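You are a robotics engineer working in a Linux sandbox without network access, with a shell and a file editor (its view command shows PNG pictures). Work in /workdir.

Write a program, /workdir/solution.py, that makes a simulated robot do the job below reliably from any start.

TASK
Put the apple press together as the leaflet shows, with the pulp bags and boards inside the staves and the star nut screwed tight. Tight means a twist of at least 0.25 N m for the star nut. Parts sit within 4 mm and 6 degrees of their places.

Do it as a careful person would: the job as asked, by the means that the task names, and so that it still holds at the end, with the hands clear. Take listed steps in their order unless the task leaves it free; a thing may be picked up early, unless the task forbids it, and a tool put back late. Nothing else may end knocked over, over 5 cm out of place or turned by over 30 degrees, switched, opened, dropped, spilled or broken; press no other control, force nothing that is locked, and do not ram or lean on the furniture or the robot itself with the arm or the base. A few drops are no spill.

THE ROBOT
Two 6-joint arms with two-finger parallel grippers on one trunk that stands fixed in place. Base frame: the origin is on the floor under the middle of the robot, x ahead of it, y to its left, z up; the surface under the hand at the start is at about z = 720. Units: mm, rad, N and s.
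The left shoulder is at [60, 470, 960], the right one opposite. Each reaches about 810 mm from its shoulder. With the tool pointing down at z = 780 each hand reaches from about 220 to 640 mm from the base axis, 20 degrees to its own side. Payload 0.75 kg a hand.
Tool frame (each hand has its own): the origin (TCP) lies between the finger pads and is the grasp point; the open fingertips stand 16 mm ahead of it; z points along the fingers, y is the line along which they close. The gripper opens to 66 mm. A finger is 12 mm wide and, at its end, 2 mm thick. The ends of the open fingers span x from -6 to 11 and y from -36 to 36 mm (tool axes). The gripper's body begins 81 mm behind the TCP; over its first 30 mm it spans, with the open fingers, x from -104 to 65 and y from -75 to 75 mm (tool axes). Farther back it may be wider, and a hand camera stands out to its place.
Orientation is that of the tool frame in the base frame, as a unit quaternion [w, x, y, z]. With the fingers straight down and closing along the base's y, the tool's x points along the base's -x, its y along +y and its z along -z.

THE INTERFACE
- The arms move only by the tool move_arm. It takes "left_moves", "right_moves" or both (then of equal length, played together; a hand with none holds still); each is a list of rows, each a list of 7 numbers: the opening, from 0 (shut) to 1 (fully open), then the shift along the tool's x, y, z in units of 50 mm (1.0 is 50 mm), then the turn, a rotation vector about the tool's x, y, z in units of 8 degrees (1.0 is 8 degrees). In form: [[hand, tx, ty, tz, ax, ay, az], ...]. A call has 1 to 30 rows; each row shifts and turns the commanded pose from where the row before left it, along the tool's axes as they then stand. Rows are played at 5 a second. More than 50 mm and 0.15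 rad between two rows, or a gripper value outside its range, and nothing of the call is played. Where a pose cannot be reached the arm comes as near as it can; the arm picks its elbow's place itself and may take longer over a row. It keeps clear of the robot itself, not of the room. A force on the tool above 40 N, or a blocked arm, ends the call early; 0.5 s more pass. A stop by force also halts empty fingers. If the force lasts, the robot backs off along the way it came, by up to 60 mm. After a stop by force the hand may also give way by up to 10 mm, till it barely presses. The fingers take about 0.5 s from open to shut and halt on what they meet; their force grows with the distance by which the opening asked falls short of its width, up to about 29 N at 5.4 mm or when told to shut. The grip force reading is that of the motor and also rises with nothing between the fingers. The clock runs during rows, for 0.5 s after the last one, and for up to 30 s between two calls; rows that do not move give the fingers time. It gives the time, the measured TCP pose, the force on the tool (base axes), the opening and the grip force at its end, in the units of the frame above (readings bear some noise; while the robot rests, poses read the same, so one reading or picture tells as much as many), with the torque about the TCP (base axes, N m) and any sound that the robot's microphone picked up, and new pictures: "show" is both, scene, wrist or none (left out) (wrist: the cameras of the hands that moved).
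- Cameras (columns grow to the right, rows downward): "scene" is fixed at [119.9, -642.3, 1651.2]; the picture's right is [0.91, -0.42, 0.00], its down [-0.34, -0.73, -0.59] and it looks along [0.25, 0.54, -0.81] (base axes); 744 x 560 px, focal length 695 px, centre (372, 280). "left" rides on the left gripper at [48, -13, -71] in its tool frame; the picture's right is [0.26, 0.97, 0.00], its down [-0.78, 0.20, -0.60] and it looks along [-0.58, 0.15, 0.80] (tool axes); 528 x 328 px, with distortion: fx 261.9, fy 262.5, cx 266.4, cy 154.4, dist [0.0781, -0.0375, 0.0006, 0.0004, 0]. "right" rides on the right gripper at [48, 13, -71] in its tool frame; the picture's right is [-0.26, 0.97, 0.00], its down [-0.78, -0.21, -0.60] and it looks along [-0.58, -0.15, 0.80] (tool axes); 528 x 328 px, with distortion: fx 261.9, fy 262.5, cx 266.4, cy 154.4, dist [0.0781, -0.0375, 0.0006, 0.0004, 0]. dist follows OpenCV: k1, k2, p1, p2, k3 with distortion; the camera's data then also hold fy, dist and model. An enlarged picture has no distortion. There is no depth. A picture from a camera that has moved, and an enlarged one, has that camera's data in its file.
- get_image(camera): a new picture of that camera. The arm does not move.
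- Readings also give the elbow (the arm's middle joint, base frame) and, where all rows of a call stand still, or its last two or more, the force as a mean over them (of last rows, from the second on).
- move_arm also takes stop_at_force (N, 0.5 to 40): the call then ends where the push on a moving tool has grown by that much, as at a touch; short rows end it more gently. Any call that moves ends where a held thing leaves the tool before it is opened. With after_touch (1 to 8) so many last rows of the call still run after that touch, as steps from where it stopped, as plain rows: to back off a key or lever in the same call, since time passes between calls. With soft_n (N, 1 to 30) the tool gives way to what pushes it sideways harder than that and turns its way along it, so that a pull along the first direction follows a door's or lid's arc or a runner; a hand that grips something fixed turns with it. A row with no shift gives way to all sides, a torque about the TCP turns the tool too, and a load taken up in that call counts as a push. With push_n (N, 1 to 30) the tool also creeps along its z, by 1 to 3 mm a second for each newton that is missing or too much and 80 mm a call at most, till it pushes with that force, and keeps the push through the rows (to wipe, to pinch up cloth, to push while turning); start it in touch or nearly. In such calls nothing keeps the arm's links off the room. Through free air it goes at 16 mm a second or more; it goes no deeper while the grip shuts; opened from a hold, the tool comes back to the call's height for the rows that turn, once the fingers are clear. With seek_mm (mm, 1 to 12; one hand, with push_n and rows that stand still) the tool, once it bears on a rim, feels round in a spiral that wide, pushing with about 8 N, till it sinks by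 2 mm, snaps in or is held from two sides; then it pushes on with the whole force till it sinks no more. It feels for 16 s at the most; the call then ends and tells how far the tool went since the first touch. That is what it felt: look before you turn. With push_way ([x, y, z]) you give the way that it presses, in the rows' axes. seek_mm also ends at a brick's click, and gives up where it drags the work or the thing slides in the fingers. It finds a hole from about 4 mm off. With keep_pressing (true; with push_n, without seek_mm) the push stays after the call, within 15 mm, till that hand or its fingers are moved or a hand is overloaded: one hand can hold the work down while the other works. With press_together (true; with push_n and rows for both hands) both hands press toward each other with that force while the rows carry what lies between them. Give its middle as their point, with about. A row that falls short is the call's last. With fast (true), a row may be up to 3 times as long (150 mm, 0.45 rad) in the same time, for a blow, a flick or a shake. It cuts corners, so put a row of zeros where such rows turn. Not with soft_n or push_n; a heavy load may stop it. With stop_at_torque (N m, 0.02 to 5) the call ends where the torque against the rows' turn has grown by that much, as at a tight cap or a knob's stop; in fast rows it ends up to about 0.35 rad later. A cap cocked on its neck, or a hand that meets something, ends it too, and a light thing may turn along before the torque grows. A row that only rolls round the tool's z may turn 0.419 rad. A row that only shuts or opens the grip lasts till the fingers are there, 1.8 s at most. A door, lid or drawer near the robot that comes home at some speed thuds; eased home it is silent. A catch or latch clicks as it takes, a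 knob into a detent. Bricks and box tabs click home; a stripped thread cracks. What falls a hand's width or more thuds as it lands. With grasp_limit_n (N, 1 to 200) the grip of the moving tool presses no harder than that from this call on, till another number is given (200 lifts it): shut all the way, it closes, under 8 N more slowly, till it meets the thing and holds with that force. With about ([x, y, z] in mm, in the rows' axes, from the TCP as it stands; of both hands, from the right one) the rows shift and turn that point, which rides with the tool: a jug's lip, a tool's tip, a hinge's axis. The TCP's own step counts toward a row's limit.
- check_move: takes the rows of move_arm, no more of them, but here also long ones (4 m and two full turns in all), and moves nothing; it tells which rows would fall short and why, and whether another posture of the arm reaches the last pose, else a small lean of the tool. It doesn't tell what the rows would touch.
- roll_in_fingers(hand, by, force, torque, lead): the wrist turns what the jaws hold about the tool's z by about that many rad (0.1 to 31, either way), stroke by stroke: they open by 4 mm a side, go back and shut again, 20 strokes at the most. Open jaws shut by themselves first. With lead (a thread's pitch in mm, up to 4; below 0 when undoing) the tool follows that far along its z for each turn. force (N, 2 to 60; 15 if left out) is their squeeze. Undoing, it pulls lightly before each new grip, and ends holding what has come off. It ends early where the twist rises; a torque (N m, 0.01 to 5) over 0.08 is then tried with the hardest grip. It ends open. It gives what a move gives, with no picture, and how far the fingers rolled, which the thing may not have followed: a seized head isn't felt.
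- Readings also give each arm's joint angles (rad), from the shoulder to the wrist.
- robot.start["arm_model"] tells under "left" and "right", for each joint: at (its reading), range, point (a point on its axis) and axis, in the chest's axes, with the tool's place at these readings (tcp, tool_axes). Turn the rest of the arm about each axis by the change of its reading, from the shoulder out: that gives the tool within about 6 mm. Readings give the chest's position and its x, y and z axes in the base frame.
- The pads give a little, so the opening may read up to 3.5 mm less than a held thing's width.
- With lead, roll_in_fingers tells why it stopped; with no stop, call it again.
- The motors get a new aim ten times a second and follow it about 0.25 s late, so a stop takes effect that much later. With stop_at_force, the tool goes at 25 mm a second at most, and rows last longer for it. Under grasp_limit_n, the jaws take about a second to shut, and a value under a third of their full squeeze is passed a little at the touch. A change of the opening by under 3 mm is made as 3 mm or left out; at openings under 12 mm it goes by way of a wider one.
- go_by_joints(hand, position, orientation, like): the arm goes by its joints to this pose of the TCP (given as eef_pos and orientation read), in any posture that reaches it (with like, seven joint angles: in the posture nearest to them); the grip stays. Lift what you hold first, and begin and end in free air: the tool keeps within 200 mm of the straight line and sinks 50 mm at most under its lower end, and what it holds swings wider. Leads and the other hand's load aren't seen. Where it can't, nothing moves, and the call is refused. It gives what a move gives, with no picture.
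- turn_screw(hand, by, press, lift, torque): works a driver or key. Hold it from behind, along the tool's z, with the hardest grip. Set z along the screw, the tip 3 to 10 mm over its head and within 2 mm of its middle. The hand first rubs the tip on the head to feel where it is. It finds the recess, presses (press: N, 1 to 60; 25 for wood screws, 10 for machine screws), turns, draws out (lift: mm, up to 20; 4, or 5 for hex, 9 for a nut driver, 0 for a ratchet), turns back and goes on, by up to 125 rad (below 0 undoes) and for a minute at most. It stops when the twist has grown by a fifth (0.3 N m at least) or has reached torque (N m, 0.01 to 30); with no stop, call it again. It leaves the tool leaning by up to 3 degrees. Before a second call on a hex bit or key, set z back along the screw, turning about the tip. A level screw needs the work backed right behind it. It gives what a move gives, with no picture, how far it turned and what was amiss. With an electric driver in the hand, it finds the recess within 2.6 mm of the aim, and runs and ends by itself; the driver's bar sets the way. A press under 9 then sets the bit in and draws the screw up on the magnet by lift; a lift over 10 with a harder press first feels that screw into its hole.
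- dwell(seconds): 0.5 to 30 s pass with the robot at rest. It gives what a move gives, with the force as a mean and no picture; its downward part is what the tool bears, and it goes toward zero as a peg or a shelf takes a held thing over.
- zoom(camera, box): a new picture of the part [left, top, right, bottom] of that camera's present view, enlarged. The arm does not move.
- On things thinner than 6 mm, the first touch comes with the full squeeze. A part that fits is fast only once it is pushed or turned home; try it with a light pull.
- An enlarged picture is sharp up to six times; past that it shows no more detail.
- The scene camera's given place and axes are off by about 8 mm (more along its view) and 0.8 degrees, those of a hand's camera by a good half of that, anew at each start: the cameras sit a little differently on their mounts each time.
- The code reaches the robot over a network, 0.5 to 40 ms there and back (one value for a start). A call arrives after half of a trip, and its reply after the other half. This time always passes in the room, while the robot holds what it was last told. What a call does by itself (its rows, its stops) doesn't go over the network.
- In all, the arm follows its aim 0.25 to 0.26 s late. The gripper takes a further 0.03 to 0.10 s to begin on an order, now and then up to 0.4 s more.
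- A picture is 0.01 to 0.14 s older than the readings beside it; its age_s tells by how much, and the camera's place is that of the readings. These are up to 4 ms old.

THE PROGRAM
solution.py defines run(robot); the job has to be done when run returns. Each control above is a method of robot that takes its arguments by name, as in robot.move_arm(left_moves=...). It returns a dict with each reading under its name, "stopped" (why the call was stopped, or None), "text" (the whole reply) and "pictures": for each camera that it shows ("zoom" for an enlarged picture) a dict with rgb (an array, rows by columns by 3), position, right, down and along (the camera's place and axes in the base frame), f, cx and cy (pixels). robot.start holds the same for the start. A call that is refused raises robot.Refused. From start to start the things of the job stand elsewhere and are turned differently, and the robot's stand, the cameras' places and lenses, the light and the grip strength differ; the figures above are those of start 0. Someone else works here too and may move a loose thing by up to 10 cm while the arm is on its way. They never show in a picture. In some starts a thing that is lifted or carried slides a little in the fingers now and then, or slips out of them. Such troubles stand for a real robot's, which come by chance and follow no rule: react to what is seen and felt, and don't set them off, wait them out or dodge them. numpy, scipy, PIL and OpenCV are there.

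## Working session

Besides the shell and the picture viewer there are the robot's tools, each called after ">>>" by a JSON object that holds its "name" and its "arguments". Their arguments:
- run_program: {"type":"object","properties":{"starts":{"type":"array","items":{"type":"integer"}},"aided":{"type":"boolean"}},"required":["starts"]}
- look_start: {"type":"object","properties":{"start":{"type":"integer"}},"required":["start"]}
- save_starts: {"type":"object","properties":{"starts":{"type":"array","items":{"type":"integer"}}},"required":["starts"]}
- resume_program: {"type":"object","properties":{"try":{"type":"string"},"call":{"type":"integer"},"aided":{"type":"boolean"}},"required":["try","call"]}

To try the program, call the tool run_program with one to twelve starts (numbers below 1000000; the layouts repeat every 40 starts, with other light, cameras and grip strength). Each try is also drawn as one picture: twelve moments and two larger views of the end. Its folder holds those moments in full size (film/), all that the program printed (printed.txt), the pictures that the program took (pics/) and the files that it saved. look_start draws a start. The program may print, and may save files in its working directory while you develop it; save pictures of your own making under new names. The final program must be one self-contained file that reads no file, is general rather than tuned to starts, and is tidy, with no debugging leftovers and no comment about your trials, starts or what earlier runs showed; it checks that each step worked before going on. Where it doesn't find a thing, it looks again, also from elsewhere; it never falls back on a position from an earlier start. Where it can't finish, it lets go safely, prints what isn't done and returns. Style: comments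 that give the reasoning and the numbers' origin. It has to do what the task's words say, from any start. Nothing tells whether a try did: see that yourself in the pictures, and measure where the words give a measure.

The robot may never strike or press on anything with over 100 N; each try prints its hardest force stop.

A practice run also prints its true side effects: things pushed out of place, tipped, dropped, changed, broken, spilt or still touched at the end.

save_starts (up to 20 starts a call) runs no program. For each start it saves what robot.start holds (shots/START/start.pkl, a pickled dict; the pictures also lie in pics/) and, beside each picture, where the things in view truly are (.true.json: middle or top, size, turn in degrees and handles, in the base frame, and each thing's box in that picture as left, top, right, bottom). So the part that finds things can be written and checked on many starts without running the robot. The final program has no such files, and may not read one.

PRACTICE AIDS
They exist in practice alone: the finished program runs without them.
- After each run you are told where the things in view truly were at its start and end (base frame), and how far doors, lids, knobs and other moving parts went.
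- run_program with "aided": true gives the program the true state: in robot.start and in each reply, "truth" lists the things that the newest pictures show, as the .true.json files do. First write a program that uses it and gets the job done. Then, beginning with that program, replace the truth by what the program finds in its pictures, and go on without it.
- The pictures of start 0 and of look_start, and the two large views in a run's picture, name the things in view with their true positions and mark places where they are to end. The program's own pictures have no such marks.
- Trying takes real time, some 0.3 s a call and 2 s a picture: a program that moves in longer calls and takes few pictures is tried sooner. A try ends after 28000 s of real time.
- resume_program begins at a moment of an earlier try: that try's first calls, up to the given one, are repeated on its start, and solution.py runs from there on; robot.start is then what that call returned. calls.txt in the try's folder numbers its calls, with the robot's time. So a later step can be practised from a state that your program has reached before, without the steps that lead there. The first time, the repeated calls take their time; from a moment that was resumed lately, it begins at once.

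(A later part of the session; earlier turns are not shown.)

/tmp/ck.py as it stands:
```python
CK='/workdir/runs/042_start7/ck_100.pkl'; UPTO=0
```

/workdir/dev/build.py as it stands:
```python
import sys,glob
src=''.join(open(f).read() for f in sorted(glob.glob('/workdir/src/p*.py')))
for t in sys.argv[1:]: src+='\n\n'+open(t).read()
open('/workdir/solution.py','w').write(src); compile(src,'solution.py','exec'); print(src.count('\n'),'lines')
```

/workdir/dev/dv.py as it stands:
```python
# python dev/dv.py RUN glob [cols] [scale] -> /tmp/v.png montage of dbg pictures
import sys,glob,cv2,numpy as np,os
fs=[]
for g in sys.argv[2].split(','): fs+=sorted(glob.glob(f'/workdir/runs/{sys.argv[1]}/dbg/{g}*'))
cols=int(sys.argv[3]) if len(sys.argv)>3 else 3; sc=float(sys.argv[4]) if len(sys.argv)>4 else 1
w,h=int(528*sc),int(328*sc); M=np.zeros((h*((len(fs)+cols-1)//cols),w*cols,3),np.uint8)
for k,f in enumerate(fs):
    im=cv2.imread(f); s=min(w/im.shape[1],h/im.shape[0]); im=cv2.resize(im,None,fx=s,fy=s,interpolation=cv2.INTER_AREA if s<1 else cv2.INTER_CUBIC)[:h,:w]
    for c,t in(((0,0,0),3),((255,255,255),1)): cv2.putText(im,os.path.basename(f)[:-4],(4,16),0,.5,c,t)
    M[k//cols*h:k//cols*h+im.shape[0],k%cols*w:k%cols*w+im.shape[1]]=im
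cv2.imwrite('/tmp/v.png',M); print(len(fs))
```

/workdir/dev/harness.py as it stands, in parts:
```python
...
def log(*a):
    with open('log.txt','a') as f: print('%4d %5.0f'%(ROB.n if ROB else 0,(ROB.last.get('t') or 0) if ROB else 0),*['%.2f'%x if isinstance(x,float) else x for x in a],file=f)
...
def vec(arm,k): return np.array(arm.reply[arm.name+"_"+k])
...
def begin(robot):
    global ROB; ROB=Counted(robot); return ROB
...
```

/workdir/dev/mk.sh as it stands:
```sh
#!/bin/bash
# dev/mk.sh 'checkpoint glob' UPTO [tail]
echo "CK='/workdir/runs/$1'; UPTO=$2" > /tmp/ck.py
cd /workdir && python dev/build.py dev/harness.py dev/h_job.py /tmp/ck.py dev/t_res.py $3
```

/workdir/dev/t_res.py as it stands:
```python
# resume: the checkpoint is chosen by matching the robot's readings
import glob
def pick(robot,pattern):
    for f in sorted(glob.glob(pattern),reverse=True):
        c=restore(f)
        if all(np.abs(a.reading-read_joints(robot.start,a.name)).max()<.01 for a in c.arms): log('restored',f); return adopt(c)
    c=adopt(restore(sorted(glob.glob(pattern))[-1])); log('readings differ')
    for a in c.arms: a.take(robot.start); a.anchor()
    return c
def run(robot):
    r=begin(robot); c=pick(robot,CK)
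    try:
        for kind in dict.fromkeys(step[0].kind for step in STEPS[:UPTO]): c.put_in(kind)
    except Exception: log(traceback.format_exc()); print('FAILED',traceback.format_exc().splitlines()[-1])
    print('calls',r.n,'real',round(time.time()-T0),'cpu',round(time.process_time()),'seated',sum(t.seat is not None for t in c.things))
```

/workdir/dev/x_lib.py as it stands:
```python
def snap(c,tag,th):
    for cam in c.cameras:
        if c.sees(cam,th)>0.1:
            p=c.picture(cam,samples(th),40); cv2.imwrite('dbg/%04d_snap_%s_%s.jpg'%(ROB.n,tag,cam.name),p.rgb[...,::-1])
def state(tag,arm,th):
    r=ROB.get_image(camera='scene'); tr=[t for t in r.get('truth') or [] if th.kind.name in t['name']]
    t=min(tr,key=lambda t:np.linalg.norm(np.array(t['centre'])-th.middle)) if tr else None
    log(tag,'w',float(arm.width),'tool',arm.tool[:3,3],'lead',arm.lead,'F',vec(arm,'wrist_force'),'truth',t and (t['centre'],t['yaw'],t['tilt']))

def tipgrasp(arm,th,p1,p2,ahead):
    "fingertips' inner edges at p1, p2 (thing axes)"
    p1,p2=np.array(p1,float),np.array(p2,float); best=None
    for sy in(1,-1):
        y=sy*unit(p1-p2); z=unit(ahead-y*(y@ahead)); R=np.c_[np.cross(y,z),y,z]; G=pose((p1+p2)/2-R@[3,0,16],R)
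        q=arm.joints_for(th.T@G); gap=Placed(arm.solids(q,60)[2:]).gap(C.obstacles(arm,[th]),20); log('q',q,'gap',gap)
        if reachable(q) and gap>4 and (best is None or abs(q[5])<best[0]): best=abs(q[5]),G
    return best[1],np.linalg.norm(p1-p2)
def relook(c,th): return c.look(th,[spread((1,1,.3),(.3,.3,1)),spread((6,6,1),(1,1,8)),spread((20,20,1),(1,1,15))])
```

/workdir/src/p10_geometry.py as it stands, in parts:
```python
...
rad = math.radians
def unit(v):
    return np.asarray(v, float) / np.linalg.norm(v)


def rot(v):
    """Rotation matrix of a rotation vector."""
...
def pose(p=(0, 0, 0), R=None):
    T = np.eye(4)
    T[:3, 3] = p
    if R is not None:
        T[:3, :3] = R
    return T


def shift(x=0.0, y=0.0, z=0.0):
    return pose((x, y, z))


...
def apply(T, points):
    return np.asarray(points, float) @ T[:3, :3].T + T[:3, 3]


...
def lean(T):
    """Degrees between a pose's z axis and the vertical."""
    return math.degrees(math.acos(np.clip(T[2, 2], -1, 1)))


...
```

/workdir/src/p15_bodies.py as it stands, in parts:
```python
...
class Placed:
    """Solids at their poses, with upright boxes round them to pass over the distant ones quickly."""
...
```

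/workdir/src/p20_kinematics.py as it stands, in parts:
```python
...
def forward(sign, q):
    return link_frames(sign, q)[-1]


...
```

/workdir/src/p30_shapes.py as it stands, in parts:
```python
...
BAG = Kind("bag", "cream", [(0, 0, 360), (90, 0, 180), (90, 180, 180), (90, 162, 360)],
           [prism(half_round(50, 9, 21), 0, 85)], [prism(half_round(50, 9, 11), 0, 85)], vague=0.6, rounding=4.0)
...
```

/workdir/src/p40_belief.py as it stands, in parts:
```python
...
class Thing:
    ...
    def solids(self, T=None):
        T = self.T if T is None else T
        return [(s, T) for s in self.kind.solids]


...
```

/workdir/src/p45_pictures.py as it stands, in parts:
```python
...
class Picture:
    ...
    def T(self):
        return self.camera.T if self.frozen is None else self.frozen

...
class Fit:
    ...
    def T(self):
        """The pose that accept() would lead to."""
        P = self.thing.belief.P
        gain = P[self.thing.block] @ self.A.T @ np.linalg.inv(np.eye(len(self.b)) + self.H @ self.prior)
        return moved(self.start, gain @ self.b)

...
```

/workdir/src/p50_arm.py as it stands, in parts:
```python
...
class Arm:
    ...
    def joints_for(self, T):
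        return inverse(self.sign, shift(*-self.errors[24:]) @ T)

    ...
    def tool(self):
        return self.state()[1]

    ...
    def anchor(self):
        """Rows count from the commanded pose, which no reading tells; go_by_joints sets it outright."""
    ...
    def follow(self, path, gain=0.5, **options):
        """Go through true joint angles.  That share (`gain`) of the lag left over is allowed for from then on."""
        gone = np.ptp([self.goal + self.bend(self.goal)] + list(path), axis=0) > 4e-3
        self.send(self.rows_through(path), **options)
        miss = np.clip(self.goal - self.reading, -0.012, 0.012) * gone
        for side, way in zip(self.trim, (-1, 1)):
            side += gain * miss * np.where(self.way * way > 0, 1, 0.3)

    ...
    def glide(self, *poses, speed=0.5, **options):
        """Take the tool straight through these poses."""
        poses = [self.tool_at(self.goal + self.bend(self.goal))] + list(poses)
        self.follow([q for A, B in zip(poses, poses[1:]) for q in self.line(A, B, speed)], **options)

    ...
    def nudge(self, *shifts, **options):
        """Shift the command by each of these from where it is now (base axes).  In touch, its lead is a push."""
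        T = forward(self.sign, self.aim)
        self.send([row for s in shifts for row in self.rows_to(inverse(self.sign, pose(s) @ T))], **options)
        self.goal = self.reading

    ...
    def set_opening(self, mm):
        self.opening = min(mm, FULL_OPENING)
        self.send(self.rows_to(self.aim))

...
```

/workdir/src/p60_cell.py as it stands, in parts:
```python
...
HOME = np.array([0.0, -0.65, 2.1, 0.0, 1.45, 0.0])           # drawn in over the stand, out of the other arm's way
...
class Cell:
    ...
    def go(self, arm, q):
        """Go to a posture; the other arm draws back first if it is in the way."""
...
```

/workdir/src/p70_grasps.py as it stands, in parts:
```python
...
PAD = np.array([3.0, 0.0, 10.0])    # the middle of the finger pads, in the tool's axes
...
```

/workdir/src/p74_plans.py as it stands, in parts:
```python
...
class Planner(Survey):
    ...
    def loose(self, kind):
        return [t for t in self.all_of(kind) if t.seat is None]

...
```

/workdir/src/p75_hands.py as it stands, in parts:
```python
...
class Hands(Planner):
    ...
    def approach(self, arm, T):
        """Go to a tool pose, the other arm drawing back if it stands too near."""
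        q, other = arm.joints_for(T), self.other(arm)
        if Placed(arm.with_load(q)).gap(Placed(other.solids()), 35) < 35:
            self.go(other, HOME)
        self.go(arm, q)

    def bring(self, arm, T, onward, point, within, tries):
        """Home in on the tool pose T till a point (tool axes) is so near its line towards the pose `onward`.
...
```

View /tmp/v.png

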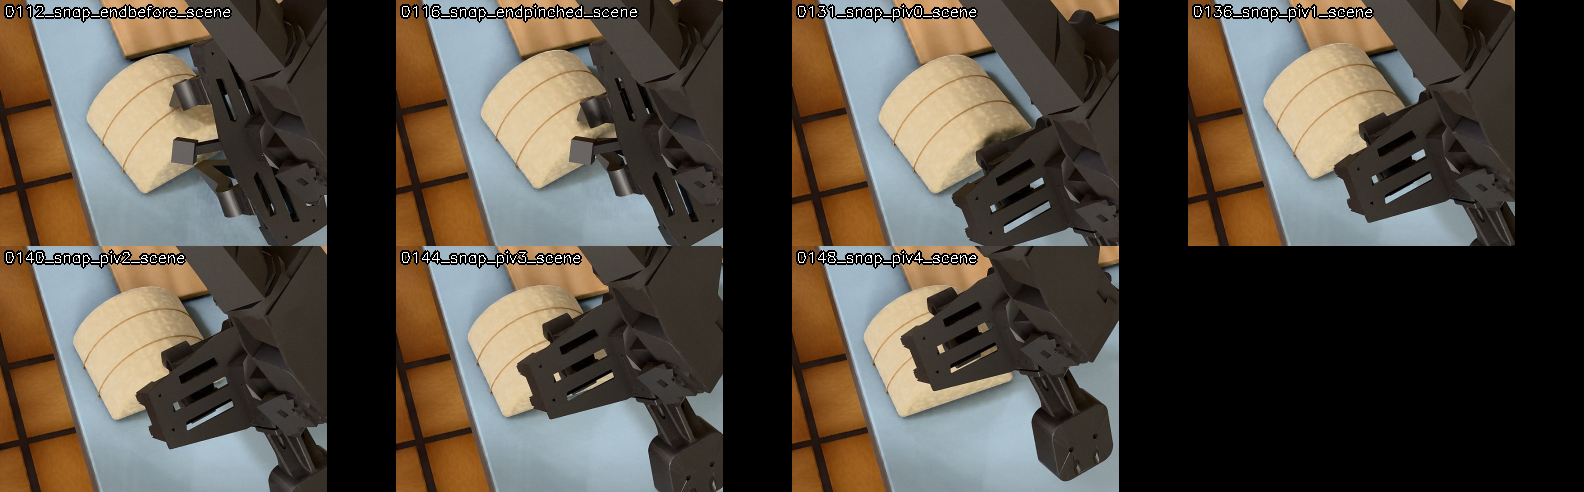

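```bash
cd /workdir; cat > dev/x_bag.py <<'EOF'
def tip_corner(R):
    "the fingertip's lowest edge, in the tool's axes"
    return np.array([8. if R[2,0]<0 else -2.,0,16])
def run(robot):
    global C
    r=begin(robot); C=c=pick(robot,CK); os.makedirs('dbg',exist_ok=True)
    try:
        bag=max(c.loose(BAG),key=lambda t:lean(t.T)); arm=c.arms[1]; log('bag',bag.middle,bag.T[:3,:3])
        c.go(c.arms[0],HOME)
        d=7.; half=14.; h=math.sqrt(2500-half**2)-9
        G,w=tipgrasp(arm,bag,(half,h+9,85-d),(-half,h+9,85-d),-Y-Z); arm.set_opening(2*half); arm.anchor()
        G=G@shift(*(np.array([3,0,16])-tip_corner((bag.T@G)[:3,:3])))
        c.approach(arm,shift(z=30)@bag.T@G); relook(c,bag); T=bag.T; tool=T@G; ax=unit(T[:3,2]*[1,1,0]); log('bag',bag.middle,'lean',lean(bag.T))
        arm.glide(shift(z=5)@tool,speed=.35); c.bring(arm,shift(z=5)@tool,tool,PAD,1.0,3); snap(c,'piv0',bag)
        arm.nudge(-3*Z,-6*Z,-9*Z); state('pressed',arm,bag)
        arc=lambda t:ax*(h*math.sin(t)-d*math.cos(t))+Z*(h*math.cos(t)+d*math.sin(t))
        for a in range(0,80,16):
            arm.nudge(*[arc(rad(a+k))-arc(rad(a)) for k in (4,8,12,16)]); state('pivot %d'%(a+16),arm,bag); snap(c,'piv%d'%(a+16),bag)
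            if arm.lead>9: break
        arm.glide(arm.tool@shift(z=-50),gain=0); snap(c,'end',bag)
    except Exception: log(traceback.format_exc()); print('FAILED',traceback.format_exc().splitlines()[-1])
EOF
dev/mk.sh '042_start7/ck_100.pkl' 0 "dev/x_lib.py dev/x_bag.py"
```

```text
2812 lines
```

>>> {"name": "resume_program", "arguments": {"try": "042_start7", "call": 100}}

```text
start 7: the program ran to its end; ended at 204 s after 37 calls; force stops 0; side effects: none; picture: runs/047_start7/film.png
truly, at the start (base frame, mm): apple press pan middle [475.0, 73.0, 810.0], turned -85.0 degrees; oak stave middle [372.0, 440.0, 789.0], turned -90.0 degrees; oak stave middle [372.0, 396.0, 789.0], turned -90.0 degrees; oak stave middle [372.0, 352.0, 789.0], turned -90.0 degrees; oak stave middle [372.0, 308.0, 789.0], turned -90.0 degrees; oak stave middle [372.0, 264.0, 789.0], turned -90.0 degrees; oak stave middle [372.0, 220.0, 789.0], turned -90.0 degrees; oak stave middle [434.0, 440.0, 789.0], turned -90.0 degrees; oak stave middle [434.0, 352.0, 789.0], turned -90.0 degrees; oak stave middle [434.0, 308.0, 789.0], turned -90.0 degrees; oak stave middle [434.0, 264.0, 789.0], turned -90.0 degrees; oak stave middle [434.0, 220.0, 789.0], turned -90.0 degrees; basket hoop middle [555.0, 407.0, 751.0], turned 18.0 degrees; pulp bag middle [351.0, -83.0, 771.0], turned 0.0 degrees; half-round pressing board middle [574.0, -142.0, 737.0], turned -87.0 degrees; pulp bag middle [367.0, -427.0, 741.0], turned 18.0 degrees
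truly, at the end (base frame, mm): apple press pan middle [475.0, 73.0, 810.0], turned -85.0 degrees; oak stave middle [372.0, 440.0, 789.0], turned -90.0 degrees; oak stave middle [372.0, 396.0, 789.0], turned -90.0 degrees; oak stave middle [372.0, 352.0, 789.0], turned -90.0 degrees; oak stave middle [372.0, 308.0, 789.0], turned -90.0 degrees; oak stave middle [372.0, 264.0, 789.0], turned -90.0 degrees; oak stave middle [372.0, 220.0, 789.0], turned -90.0 degrees; oak stave middle [434.0, 440.0, 789.0], turned -90.0 degrees; oak stave middle [434.0, 396.0, 789.0], turned -90.0 degrees; oak stave middle [434.0, 352.0, 789.0], turned -90.0 degrees; oak stave middle [434.0, 308.0, 789.0], turned -90.0 degrees; oak stave middle [434.0, 264.0, 789.0], turned -90.0 degrees; oak stave middle [434.0, 220.0, 789.0], turned -90.0 degrees; basket hoop middle [555.0, 407.0, 751.0], turned 18.0 degrees; half-round pressing board middle [574.0, -142.0, 737.0], turned -87.0 degrees; pulp bag middle [367.0, -427.0, 741.0], turned 18.0 degrees
```

```bash
cd /workdir; cut -c1-200 runs/047_start7/log.txt | head -32; python dev/dv.py 047_start7 '*snap*' 4 0.75
```

```text
 100   178 restored /workdir/runs/042_start7/ck_100.pkl
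 100   178 bag [ 365.15 -430.29  739.41] [[ 0.95  0.03  0.3 ]
 [ 0.3   0.04 -0.95]
 [-0.04  1.    0.03]]
 101   182 q [-0.36  0.64  1.92  0.6   1.2   0.52] gap 20
 101   182 q [-0.35  0.63  1.93  0.61  1.2  -2.61] gap 20
 105     0   fit 1 pan s like 0.74 score 0.80 col 0.83 n 855 surp 1.3 moved [-0.05  0.16  0.  ] [-0.    0.    0.04]
 107     0   fit 2 bag sr like 0.64 score 0.76 col 0.83 n 162 surp 2.9 moved [1.44 0.17 0.88] [ 0.85 -1.85 -0.41]
 107     0 bag [ 365.56 -430.61  740.12] lean 88.78
 110   194 bring (tool axes) [ 0.13 -2.1   1.62] -> [-0.55 -0.05  0.4 ] 2
 114     0 pressed w 28.70 tool [ 379.8  -472.77  772.76] lead 4.73 F [-8.   0.3 15.3] truth None
 116     0 pivot 16 w 28.10 tool [ 383.46 -482.88  768.94] lead 0.54 F [-4.6  1.6  2. ] truth None
 120     0 pivot 32 w 28.10 tool [ 386.94 -492.99  765.95] lead 0.27 F [-4.1  2.   1.8] truth None
 124     0 pivot 48 w 28.10 tool [ 390.04 -501.67  760.43] lead 0.26 F [-4.9  2.   2.4] truth None
 128     0 pivot 64 w 28.10 tool [ 392.1  -509.5   752.66] lead 0.38 F [-4.4  2.7  3. ] truth None
 132     0 pivot 80 w 28.10 tool [ 393.25 -513.8   743.02] lead 0.36 F [-3.8  1.1  3.1] truth None
14
```

View /tmp/v.png

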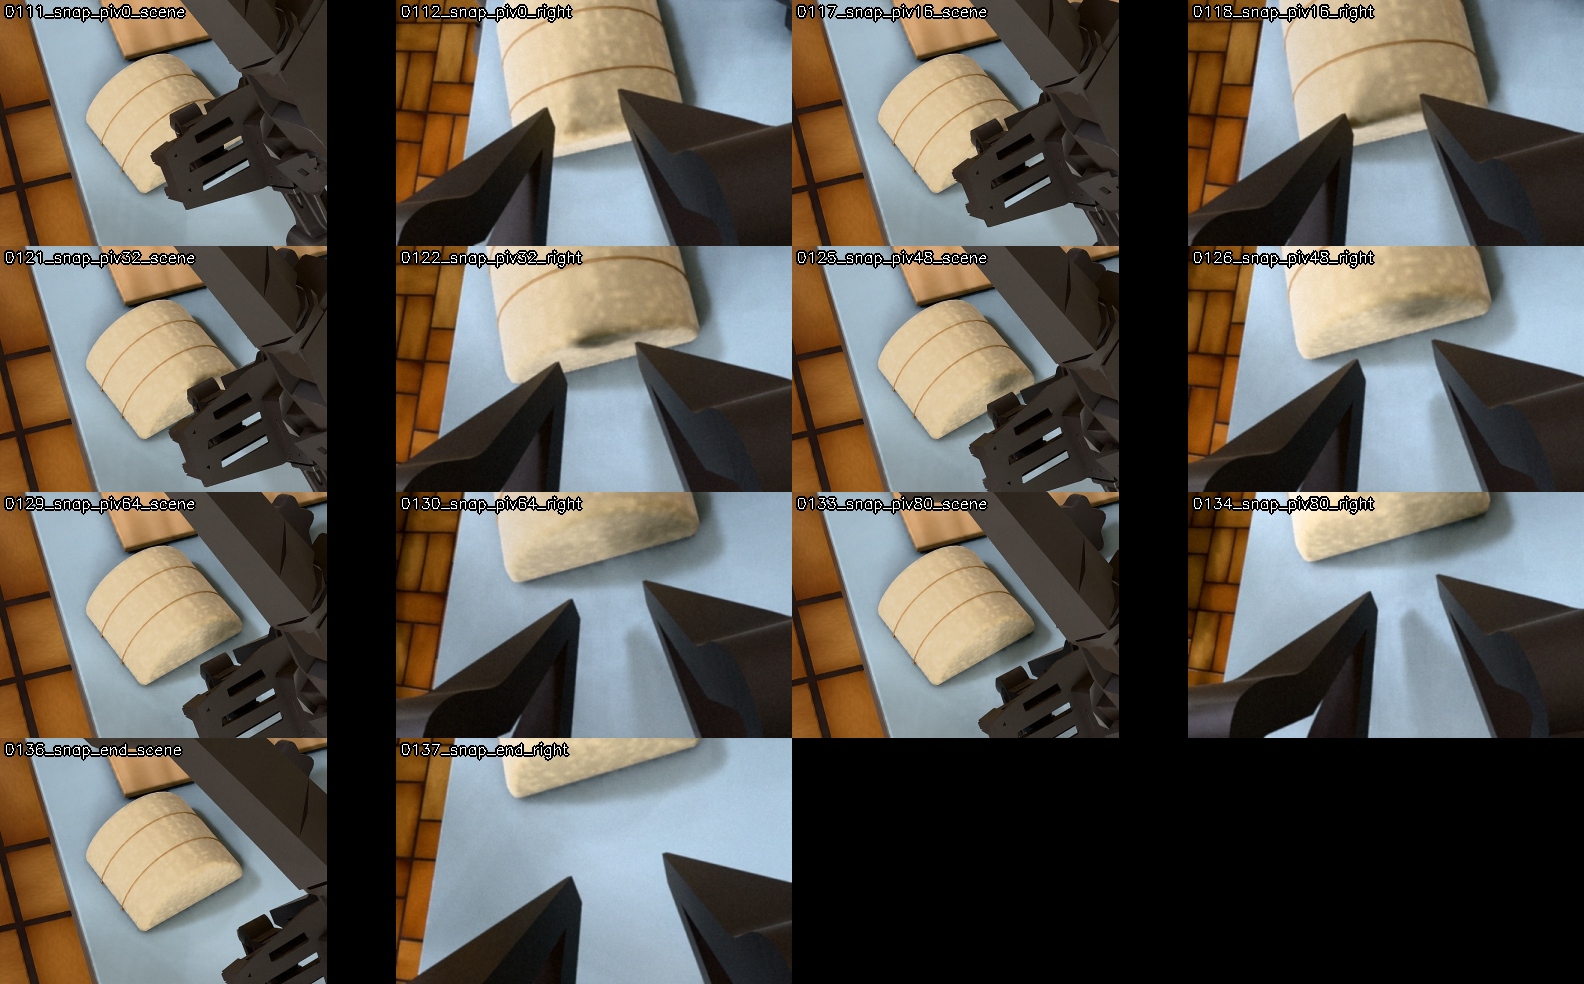

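```bash
cd /workdir; cat > dev/x_bag.py <<'EOF'
def tip_corner(R):
    "the fingertip's lowest edge, in the tool's axes"
    return np.array([8. if R[2,0]<0 else -2.,0,16])
def run(robot):
    global C
    r=begin(robot); C=c=pick(robot,CK); os.makedirs('dbg',exist_ok=True)
    try:
        bag=max(c.loose(BAG),key=lambda t:lean(t.T)); arm=c.arms[1]; log('bag',bag.middle,bag.T[:3,:3])
        c.go(c.arms[0],HOME)
        for half,ahead in ((2,-Y),(29,-Y),(14,-Y-Z)):
            h=math.sqrt(2500-half**2)-9
            G,w=tipgrasp(arm,bag,(half,h+9,35),(-half,h+9,35),ahead); arm.set_opening(2*half); arm.anchor()
            if ahead[2]: G=G@shift(*(np.array([3,0,16])-tip_corner((bag.T@G)[:3,:3])))
            c.approach(arm,shift(z=30)@bag.T@G); relook(c,bag); T=bag.T; tool=T@G; ax=unit(T[:3,2]*[1,1,0]); log('bag',bag.middle,'lean',lean(bag.T)); m0=bag.middle
            arm.glide(shift(z=5)@tool,speed=.35); c.bring(arm,shift(z=5)@tool,tool,PAD,1.5,2)
            arm.nudge(-3*ax,-6*ax); 
            for k in range(2): arm.nudge(1.5*ax,3*ax); log('free F',vec(arm,'wrist_force')@ax,vec(arm,'wrist_force')[2],'lead',arm.lead)
            arm.nudge(-3*Z,-6*Z,-9*Z); arm.nudge((arm.lead-6)*Z); p0=arm.tool[:3,3]
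            for k in range(7):
                arm.nudge(1.5*ax,3*ax); log('drag F',vec(arm,'wrist_force')@ax,vec(arm,'wrist_force')[2],'lead',arm.lead,'moved',(arm.tool[:3,3]-p0)@ax)
            snap(c,'d%d'%half,bag)
            arm.nudge(10*Z,20*Z,40*Z); relook(c,bag); log('BAG moved',(bag.middle-m0)@ax)
    except Exception: log(traceback.format_exc()); print('FAILED',traceback.format_exc().splitlines()[-1])
EOF
dev/mk.sh '042_start7/ck_100.pkl' 0 "dev/x_lib.py dev/x_bag.py"
```

```text
2814 lines
```

>>> {"name": "resume_program", "arguments": {"try": "042_start7", "call": 100}}

```text
start 7: the program ran to its end; ended at 242 s after 73 calls; force stops 0; side effects: none; picture: runs/048_start7/film.png
truly, at the start (base frame, mm): apple press pan middle [475.0, 73.0, 810.0], turned -85.0 degrees; oak stave middle [372.0, 440.0, 789.0], turned -90.0 degrees; oak stave middle [372.0, 396.0, 789.0], turned -90.0 degrees; oak stave middle [372.0, 352.0, 789.0], turned -90.0 degrees; oak stave middle [372.0, 308.0, 789.0], turned -90.0 degrees; oak stave middle [372.0, 264.0, 789.0], turned -90.0 degrees; oak stave middle [372.0, 220.0, 789.0], turned -90.0 degrees; oak stave middle [434.0, 440.0, 789.0], turned -90.0 degrees; oak stave middle [434.0, 352.0, 789.0], turned -90.0 degrees; oak stave middle [434.0, 308.0, 789.0], turned -90.0 degrees; oak stave middle [434.0, 264.0, 789.0], turned -90.0 degrees; oak stave middle [434.0, 220.0, 789.0], turned -90.0 degrees; basket hoop middle [555.0, 407.0, 751.0], turned 18.0 degrees; pulp bag middle [351.0, -83.0, 771.0], turned 0.0 degrees; half-round pressing board middle [574.0, -142.0, 737.0], turned -87.0 degrees; pulp bag middle [367.0, -427.0, 741.0], turned 18.0 degrees
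truly, at the end (base frame, mm): apple press pan middle [475.0, 73.0, 810.0], turned -85.0 degrees; oak stave middle [372.0, 440.0, 789.0], turned -90.0 degrees; oak stave middle [372.0, 396.0, 789.0], turned -90.0 degrees; oak stave middle [372.0, 352.0, 789.0], turned -90.0 degrees; oak stave middle [372.0, 308.0, 789.0], turned -90.0 degrees; oak stave middle [372.0, 264.0, 789.0], turned -90.0 degrees; oak stave middle [372.0, 220.0, 789.0], turned -90.0 degrees; oak stave middle [434.0, 440.0, 789.0], turned -90.0 degrees; oak stave middle [434.0, 396.0, 789.0], turned -90.0 degrees; oak stave middle [434.0, 352.0, 789.0], turned -90.0 degrees; oak stave middle [434.0, 308.0, 789.0], turned -90.0 degrees; oak stave middle [434.0, 264.0, 789.0], turned -90.0 degrees; oak stave middle [434.0, 220.0, 789.0], turned -90.0 degrees; basket hoop middle [555.0, 407.0, 751.0], turned 18.0 degrees; half-round pressing board middle [574.0, -142.0, 737.0], turned -87.0 degrees; pulp bag middle [369.0, -457.0, 741.0], turned 18.0 degrees
```

```bash
cd /workdir; grep -v "fit\| q " runs/048_start7/log.txt | cut -c1-200
```

```text
 100   178 restored /workdir/runs/042_start7/ck_100.pkl
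 100   178 bag [ 365.15 -430.29  739.41] [[ 0.95  0.03  0.3 ]
 [ 0.3   0.04 -0.95]
 [-0.04  1.    0.03]]
 107     0 bag [ 365.07 -430.8   740.46] lean 88.77
 109   191 bring (tool axes) [ 1.44 -1.89  0.92] -> [-0.36 -0.11  0.01] 1
 111   193 free F -0.44 0.70 lead -1.23
 112   194 free F -0.83 0.20 lead -1.23
 115   197 drag F -3.72 33.30 lead 5.75 moved 0.30
 116   198 drag F -5.57 32.40 lead 5.75 moved 0.45
 117   199 drag F -7.60 33.70 lead 5.75 moved -0.02
 118   200 drag F -9.32 31.30 lead 6.01 moved 0.23
 119   201 drag F -10.47 32.50 lead 6.01 moved 0.38
 120   202 drag F -12.85 33.70 lead 5.54 moved 0.95
 121   203 drag F -15.29 33.10 lead 5.55 moved 0.48
 126     0 BAG moved 13.32
 131     0 bag [ 368.09 -444.16  740.38] lean 89.37
 133   211 bring (tool axes) [-0.31 -2.03  1.34] -> [-0.34 -1.15  0.18] 1
 135   212 free F 0.72 1.60 lead -0.83
 136   213 free F 0.36 1.10 lead -0.85
 139   216 drag F -4.30 29.50 lead 6.03 moved -0.28
 140   217 drag F -5.46 30.90 lead 6.29 moved 0.03
 141   218 drag F -7.78 31.10 lead 6.03 moved 0.17
 142   219 drag F -9.25 30.30 lead 6.04 moved 0.34
 143   220 drag F -10.23 29.40 lead 5.54 moved 0.28
 144   221 drag F -14.06 30.80 lead 5.54 moved 0.86
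 145   222 drag F -14.91 30.70 lead 5.05 moved 0.37
 150     0 BAG moved 15.37
 155     0 bag [ 367.01 -461.13  739.47] lean 89.36
 156   230 bring (tool axes) [0.73 0.16 0.07] -> [0.73 0.16 0.07] 0
 158   231 free F -0.68 2.10 lead -1.18
 159   232 free F -3.48 2.10 lead -1.06
 162   235 drag F -2.77 19.90 lead 6.08 moved 2.54
 163   236 drag F -2.54 20.00 lead 6.04 moved 6.34
 164   237 drag F -3.17 18.60 lead 5.90 moved 8.97
 165   238 drag F -3.70 18.80 lead 6.32 moved 12.53
 166   239 drag F -3.41 19.60 lead 6.37 moved 15.42
 167   240 drag F -3.88 18.90 lead 6.11 moved 19.45
 168   241 drag F -3.18 19.50 lead 6.45 moved 21.91
 173     0 BAG moved 0.17
```

```bash
cd /workdir; cat > dev/x_bag.py <<'EOF'
def run(robot):
    global C
    r=begin(robot); C=c=pick(robot,CK); os.makedirs('dbg',exist_ok=True)
    try:
        bag=max(c.loose(BAG),key=lambda t:lean(t.T)); arm=c.arms[1]; log('bag',bag.middle,bag.T[:3,:3])
        c.go(c.arms[0],HOME)
        d=8.; half=14.; h=math.sqrt(2500-half**2)-9
        R=np.c_[Z,np.cross(-Y,Z),-Y]; G=pose(np.array([0,h+9,85-d])-R@[3,0,16],R)
        arm.set_opening(2*half); arm.anchor()
        c.approach(arm,shift(z=30)@bag.T@G); relook(c,bag); T=bag.T; tool=T@G; ax=unit(T[:3,2]*[1,1,0]); log('bag',bag.middle,'lean',lean(bag.T))
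        arm.glide(shift(z=5)@tool,speed=.35); c.bring(arm,shift(z=5)@tool,tool,PAD,1.0,3); snap(c,'piv0',bag)
        pivot=apply(T,[0,9,85]); tip=apply(tool,[3,0,16]); k=np.cross(Z,ax)
        def at(a):
            p=pivot+rot(k*rad(a))@(tip-pivot)+ax*np.interp(a,(0,4,20,40,90),(0,6,0,-7,-7))-Z*np.interp(a,(0,30,45),(3,3,1))
            R=rot(k*rad(min(a*.9,58)))@tool[:3,:3]; return pose(p-R@[3,0,16],R)
        def lead(): return forward(arm.sign,arm.goal)[:3,3]-forward(arm.sign,arm.reading)[:3,3]
        arm.glide(at(0),speed=.1,gain=0); state('pressed',arm,bag)
        for a in range(0,80,12):
            arm.follow(list(arm.joints_for(np.array([at(a+j) for j in (2,4,6,8,10,12)]))),gain=0); F=vec(arm,'wrist_force')
            log('pivot',a+12,'F',F@ax,F[2],'lead',lead()@ax,lead()[2]); snap(c,'piv%d'%(a+12),bag)
        arm.glide(arm.tool@shift(z=-50),gain=0); snap(c,'end',bag)
    except Exception: log(traceback.format_exc()); print('FAILED',traceback.format_exc().splitlines()[-1])
EOF
dev/mk.sh '042_start7/ck_100.pkl' 0 "dev/x_lib.py dev/x_bag.py"
```

```text
2813 lines
```

>>> {"name": "resume_program", "arguments": {"try": "042_start7", "call": 100}}

```text
start 7: the program ran to its end; ended at 208 s after 37 calls; force stops 0; side effects: none; picture: runs/049_start7/film.png
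truly, at the start (base frame, mm): apple press pan middle [475.0, 73.0, 810.0], turned -85.0 degrees; oak stave middle [372.0, 440.0, 789.0], turned -90.0 degrees; oak stave middle [372.0, 396.0, 789.0], turned -90.0 degrees; oak stave middle [372.0, 352.0, 789.0], turned -90.0 degrees; oak stave middle [372.0, 308.0, 789.0], turned -90.0 degrees; oak stave middle [372.0, 264.0, 789.0], turned -90.0 degrees; oak stave middle [372.0, 220.0, 789.0], turned -90.0 degrees; oak stave middle [434.0, 440.0, 789.0], turned -90.0 degrees; oak stave middle [434.0, 352.0, 789.0], turned -90.0 degrees; oak stave middle [434.0, 308.0, 789.0], turned -90.0 degrees; oak stave middle [434.0, 264.0, 789.0], turned -90.0 degrees; oak stave middle [434.0, 220.0, 789.0], turned -90.0 degrees; basket hoop middle [555.0, 407.0, 751.0], turned 18.0 degrees; pulp bag middle [351.0, -83.0, 771.0], turned 0.0 degrees; half-round pressing board middle [574.0, -142.0, 737.0], turned -87.0 degrees; pulp bag middle [367.0, -427.0, 741.0], turned 18.0 degrees
truly, at the end (base frame, mm): apple press pan middle [475.0, 73.0, 810.0], turned -85.0 degrees; oak stave middle [372.0, 440.0, 789.0], turned -90.0 degrees; oak stave middle [372.0, 396.0, 789.0], turned -90.0 degrees; oak stave middle [372.0, 352.0, 789.0], turned -90.0 degrees; oak stave middle [372.0, 308.0, 789.0], turned -90.0 degrees; oak stave middle [372.0, 264.0, 789.0], turned -90.0 degrees; oak stave middle [372.0, 220.0, 789.0], turned -90.0 degrees; oak stave middle [434.0, 440.0, 789.0], turned -90.0 degrees; oak stave middle [434.0, 396.0, 789.0], turned -90.0 degrees; oak stave middle [434.0, 352.0, 789.0], turned -90.0 degrees; oak stave middle [434.0, 308.0, 789.0], turned -90.0 degrees; oak stave middle [434.0, 264.0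, 789.0], turned -90.0 degrees; oak stave middle [434.0, 220.0, 789.0], turned -90.0 degrees; basket hoop middle [555.0, 407.0, 751.0], turned 18.0 degrees; pulp bag middle [351.0, -83.0, 771.0], turned 0.0 degrees; half-round pressing board middle [574.0, -142.0, 737.0], turned -87.0 degrees
```

```bash
cd /workdir; grep -v "fit\| q " runs/049_start7/log.txt | cut -c1-200;  python dev/dv.py 049_start7 '*snap*' 6 0.55
```

```text
 100   178 restored /workdir/runs/042_start7/ck_100.pkl
 100   178 bag [ 365.15 -430.29  739.41] [[ 0.95  0.03  0.3 ]
 [ 0.3   0.04 -0.95]
 [-0.04  1.    0.03]]
 107     0 bag [ 365.3  -430.35  740.02] lean 88.68
 109   192 bring (tool axes) [-0.84  0.75  1.03] -> [0.63 0.61 0.29] 1
 113     0 pressed w 27.50 tool [ 374.82 -460.26  775.86] lead 3.63 F [-2.9  0.  15.6] truth None
 114   196 pivot 12 F -4.24 9.60 lead 2.84 -2.95
 117   197 pivot 24 F -2.37 9.20 lead -0.47 -2.57
 120   199 pivot 36 F -1.44 6.50 lead -2.78 -2.34
 123   201 pivot 48 F -1.33 5.80 lead -3.80 -2.14
 126   203 pivot 60 F -1.69 5.50 lead -3.83 -2.69
 129   205 pivot 72 F -0.46 7.80 lead -5.05 -2.95
 132   207 pivot 84 F -1.10 4.30 lead -2.83 -1.44
18
```

View /tmp/v.png

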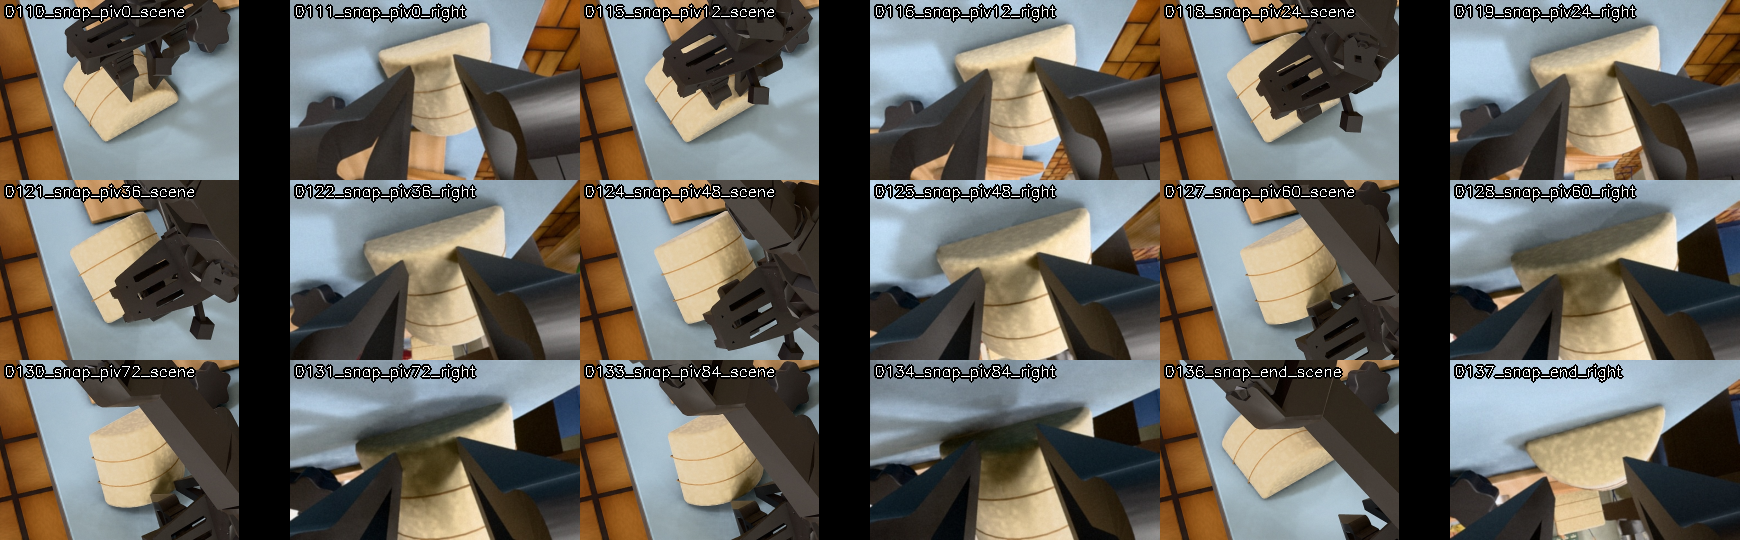

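```bash
cd /workdir; python - <<'EOF'
s=open('dev/x_bag.py').read()
s=s.replace("d=8.; half=14.","d=9.; half=10.").replace("min(a*.9,58)","min(a,64)")
i=s.index("        for a in range(0,80,12)"); j=s.index("        arm.glide(arm.tool@shift(z=-50)")
s=s[:i]+"""        A=[1,2,4,7,11,16,22,29,36.5,44,51.5,59,66.5,74,80]
        arm.follow(list(arm.joints_for(np.array([at(a) for a in A]))),gain=0); F=vec(arm,'wrist_force')
        log('pivot','F',F@ax,F[2],'lead',lead()@ax,lead()[2],'low',Placed(arm.solids()[2:]).low[:,2].min()); snap(c,'piv',bag)
"""+s[j:]
s=s.replace("-Z*np.interp(a,(0,30,45),(3,3,1))","-Z*np.interp(a,(0,30,45),(3,3,1))")
open('dev/x_bag.py','w').write(s)
EOF
dev/mk.sh '042_start7/ck_100.pkl' 0 "dev/x_lib.py dev/x_bag.py"
```

```text
2813 lines
```

>>> {"name": "resume_program", "arguments": {"try": "042_start7", "call": 100}}

```text
start 7: the program ran to its end; ended at 201 s after 20 calls; force stops 0; side effects: none; picture: runs/050_start7/film.png
truly, at the start (base frame, mm): apple press pan middle [475.0, 73.0, 810.0], turned -85.0 degrees; oak stave middle [372.0, 440.0, 789.0], turned -90.0 degrees; oak stave middle [372.0, 396.0, 789.0], turned -90.0 degrees; oak stave middle [372.0, 352.0, 789.0], turned -90.0 degrees; oak stave middle [372.0, 308.0, 789.0], turned -90.0 degrees; oak stave middle [372.0, 264.0, 789.0], turned -90.0 degrees; oak stave middle [372.0, 220.0, 789.0], turned -90.0 degrees; oak stave middle [434.0, 440.0, 789.0], turned -90.0 degrees; oak stave middle [434.0, 352.0, 789.0], turned -90.0 degrees; oak stave middle [434.0, 308.0, 789.0], turned -90.0 degrees; oak stave middle [434.0, 264.0, 789.0], turned -90.0 degrees; oak stave middle [434.0, 220.0, 789.0], turned -90.0 degrees; basket hoop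 middle [555.0, 407.0, 751.0], turned 18.0 degrees; pulp bag middle [351.0, -83.0, 771.0], turned 0.0 degrees; half-round pressing board middle [574.0, -142.0, 737.0], turned -87.0 degrees; pulp bag middle [367.0, -427.0, 741.0], turned 18.0 degrees
truly, at the end (base frame, mm): apple press pan middle [475.0, 73.0, 810.0], turned -85.0 degrees; oak stave middle [372.0, 440.0, 789.0], turned -90.0 degrees; oak stave middle [372.0, 396.0, 789.0], turned -90.0 degrees; oak stave middle [372.0, 352.0, 789.0], turned -90.0 degrees; oak stave middle [372.0, 308.0, 789.0], turned -90.0 degrees; oak stave middle [372.0, 264.0, 789.0], turned -90.0 degrees; oak stave middle [372.0, 220.0, 789.0], turned -90.0 degrees; oak stave middle [434.0, 440.0, 789.0], turned -90.0 degrees; oak stave middle [434.0, 396.0, 789.0], turned -90.0 degrees; oak stave middle [434.0, 352.0, 789.0], turned -90.0 degrees; oak stave middle [434.0, 308.0, 789.0], turned -90.0 degrees; oak stave middle [434.0, 264.0, 789.0], turned -90.0 degrees; oak stave middle [434.0, 220.0, 789.0], turned -90.0 degrees; basket hoop middle [555.0, 407.0, 751.0], turned 18.0 degrees; pulp bag middle [351.0, -83.0, 771.0], turned 0.0 degrees; half-round pressing board middle [574.0, -142.0, 737.0], turned -87.0 degrees
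```

```bash
cd /workdir; grep -v "fit\| q " runs/050_start7/log.txt | cut -c1-200;  python dev/dv.py 050_start7 '*snap*' 3 0.8
```

```text
 100   178 restored /workdir/runs/042_start7/ck_100.pkl
 100   178 bag [ 365.15 -430.29  739.41] [[ 0.95  0.03  0.3 ]
 [ 0.3   0.04 -0.95]
 [-0.04  1.    0.03]]
 107     0 bag [ 365.32 -430.44  740.01] lean 88.78
 110   194 bring (tool axes) [-0.37  1.89  0.31] -> [-0.27 -0.06 -0.25] 2
 114     0 pressed w 20.90 tool [ 375.55 -458.37  777.07] lead 3.97 F [-3.6 -1.2 19.6] truth None
 115   199 pivot F -3.69 4.60 lead -3.79 -2.70 low 725.30
6
```

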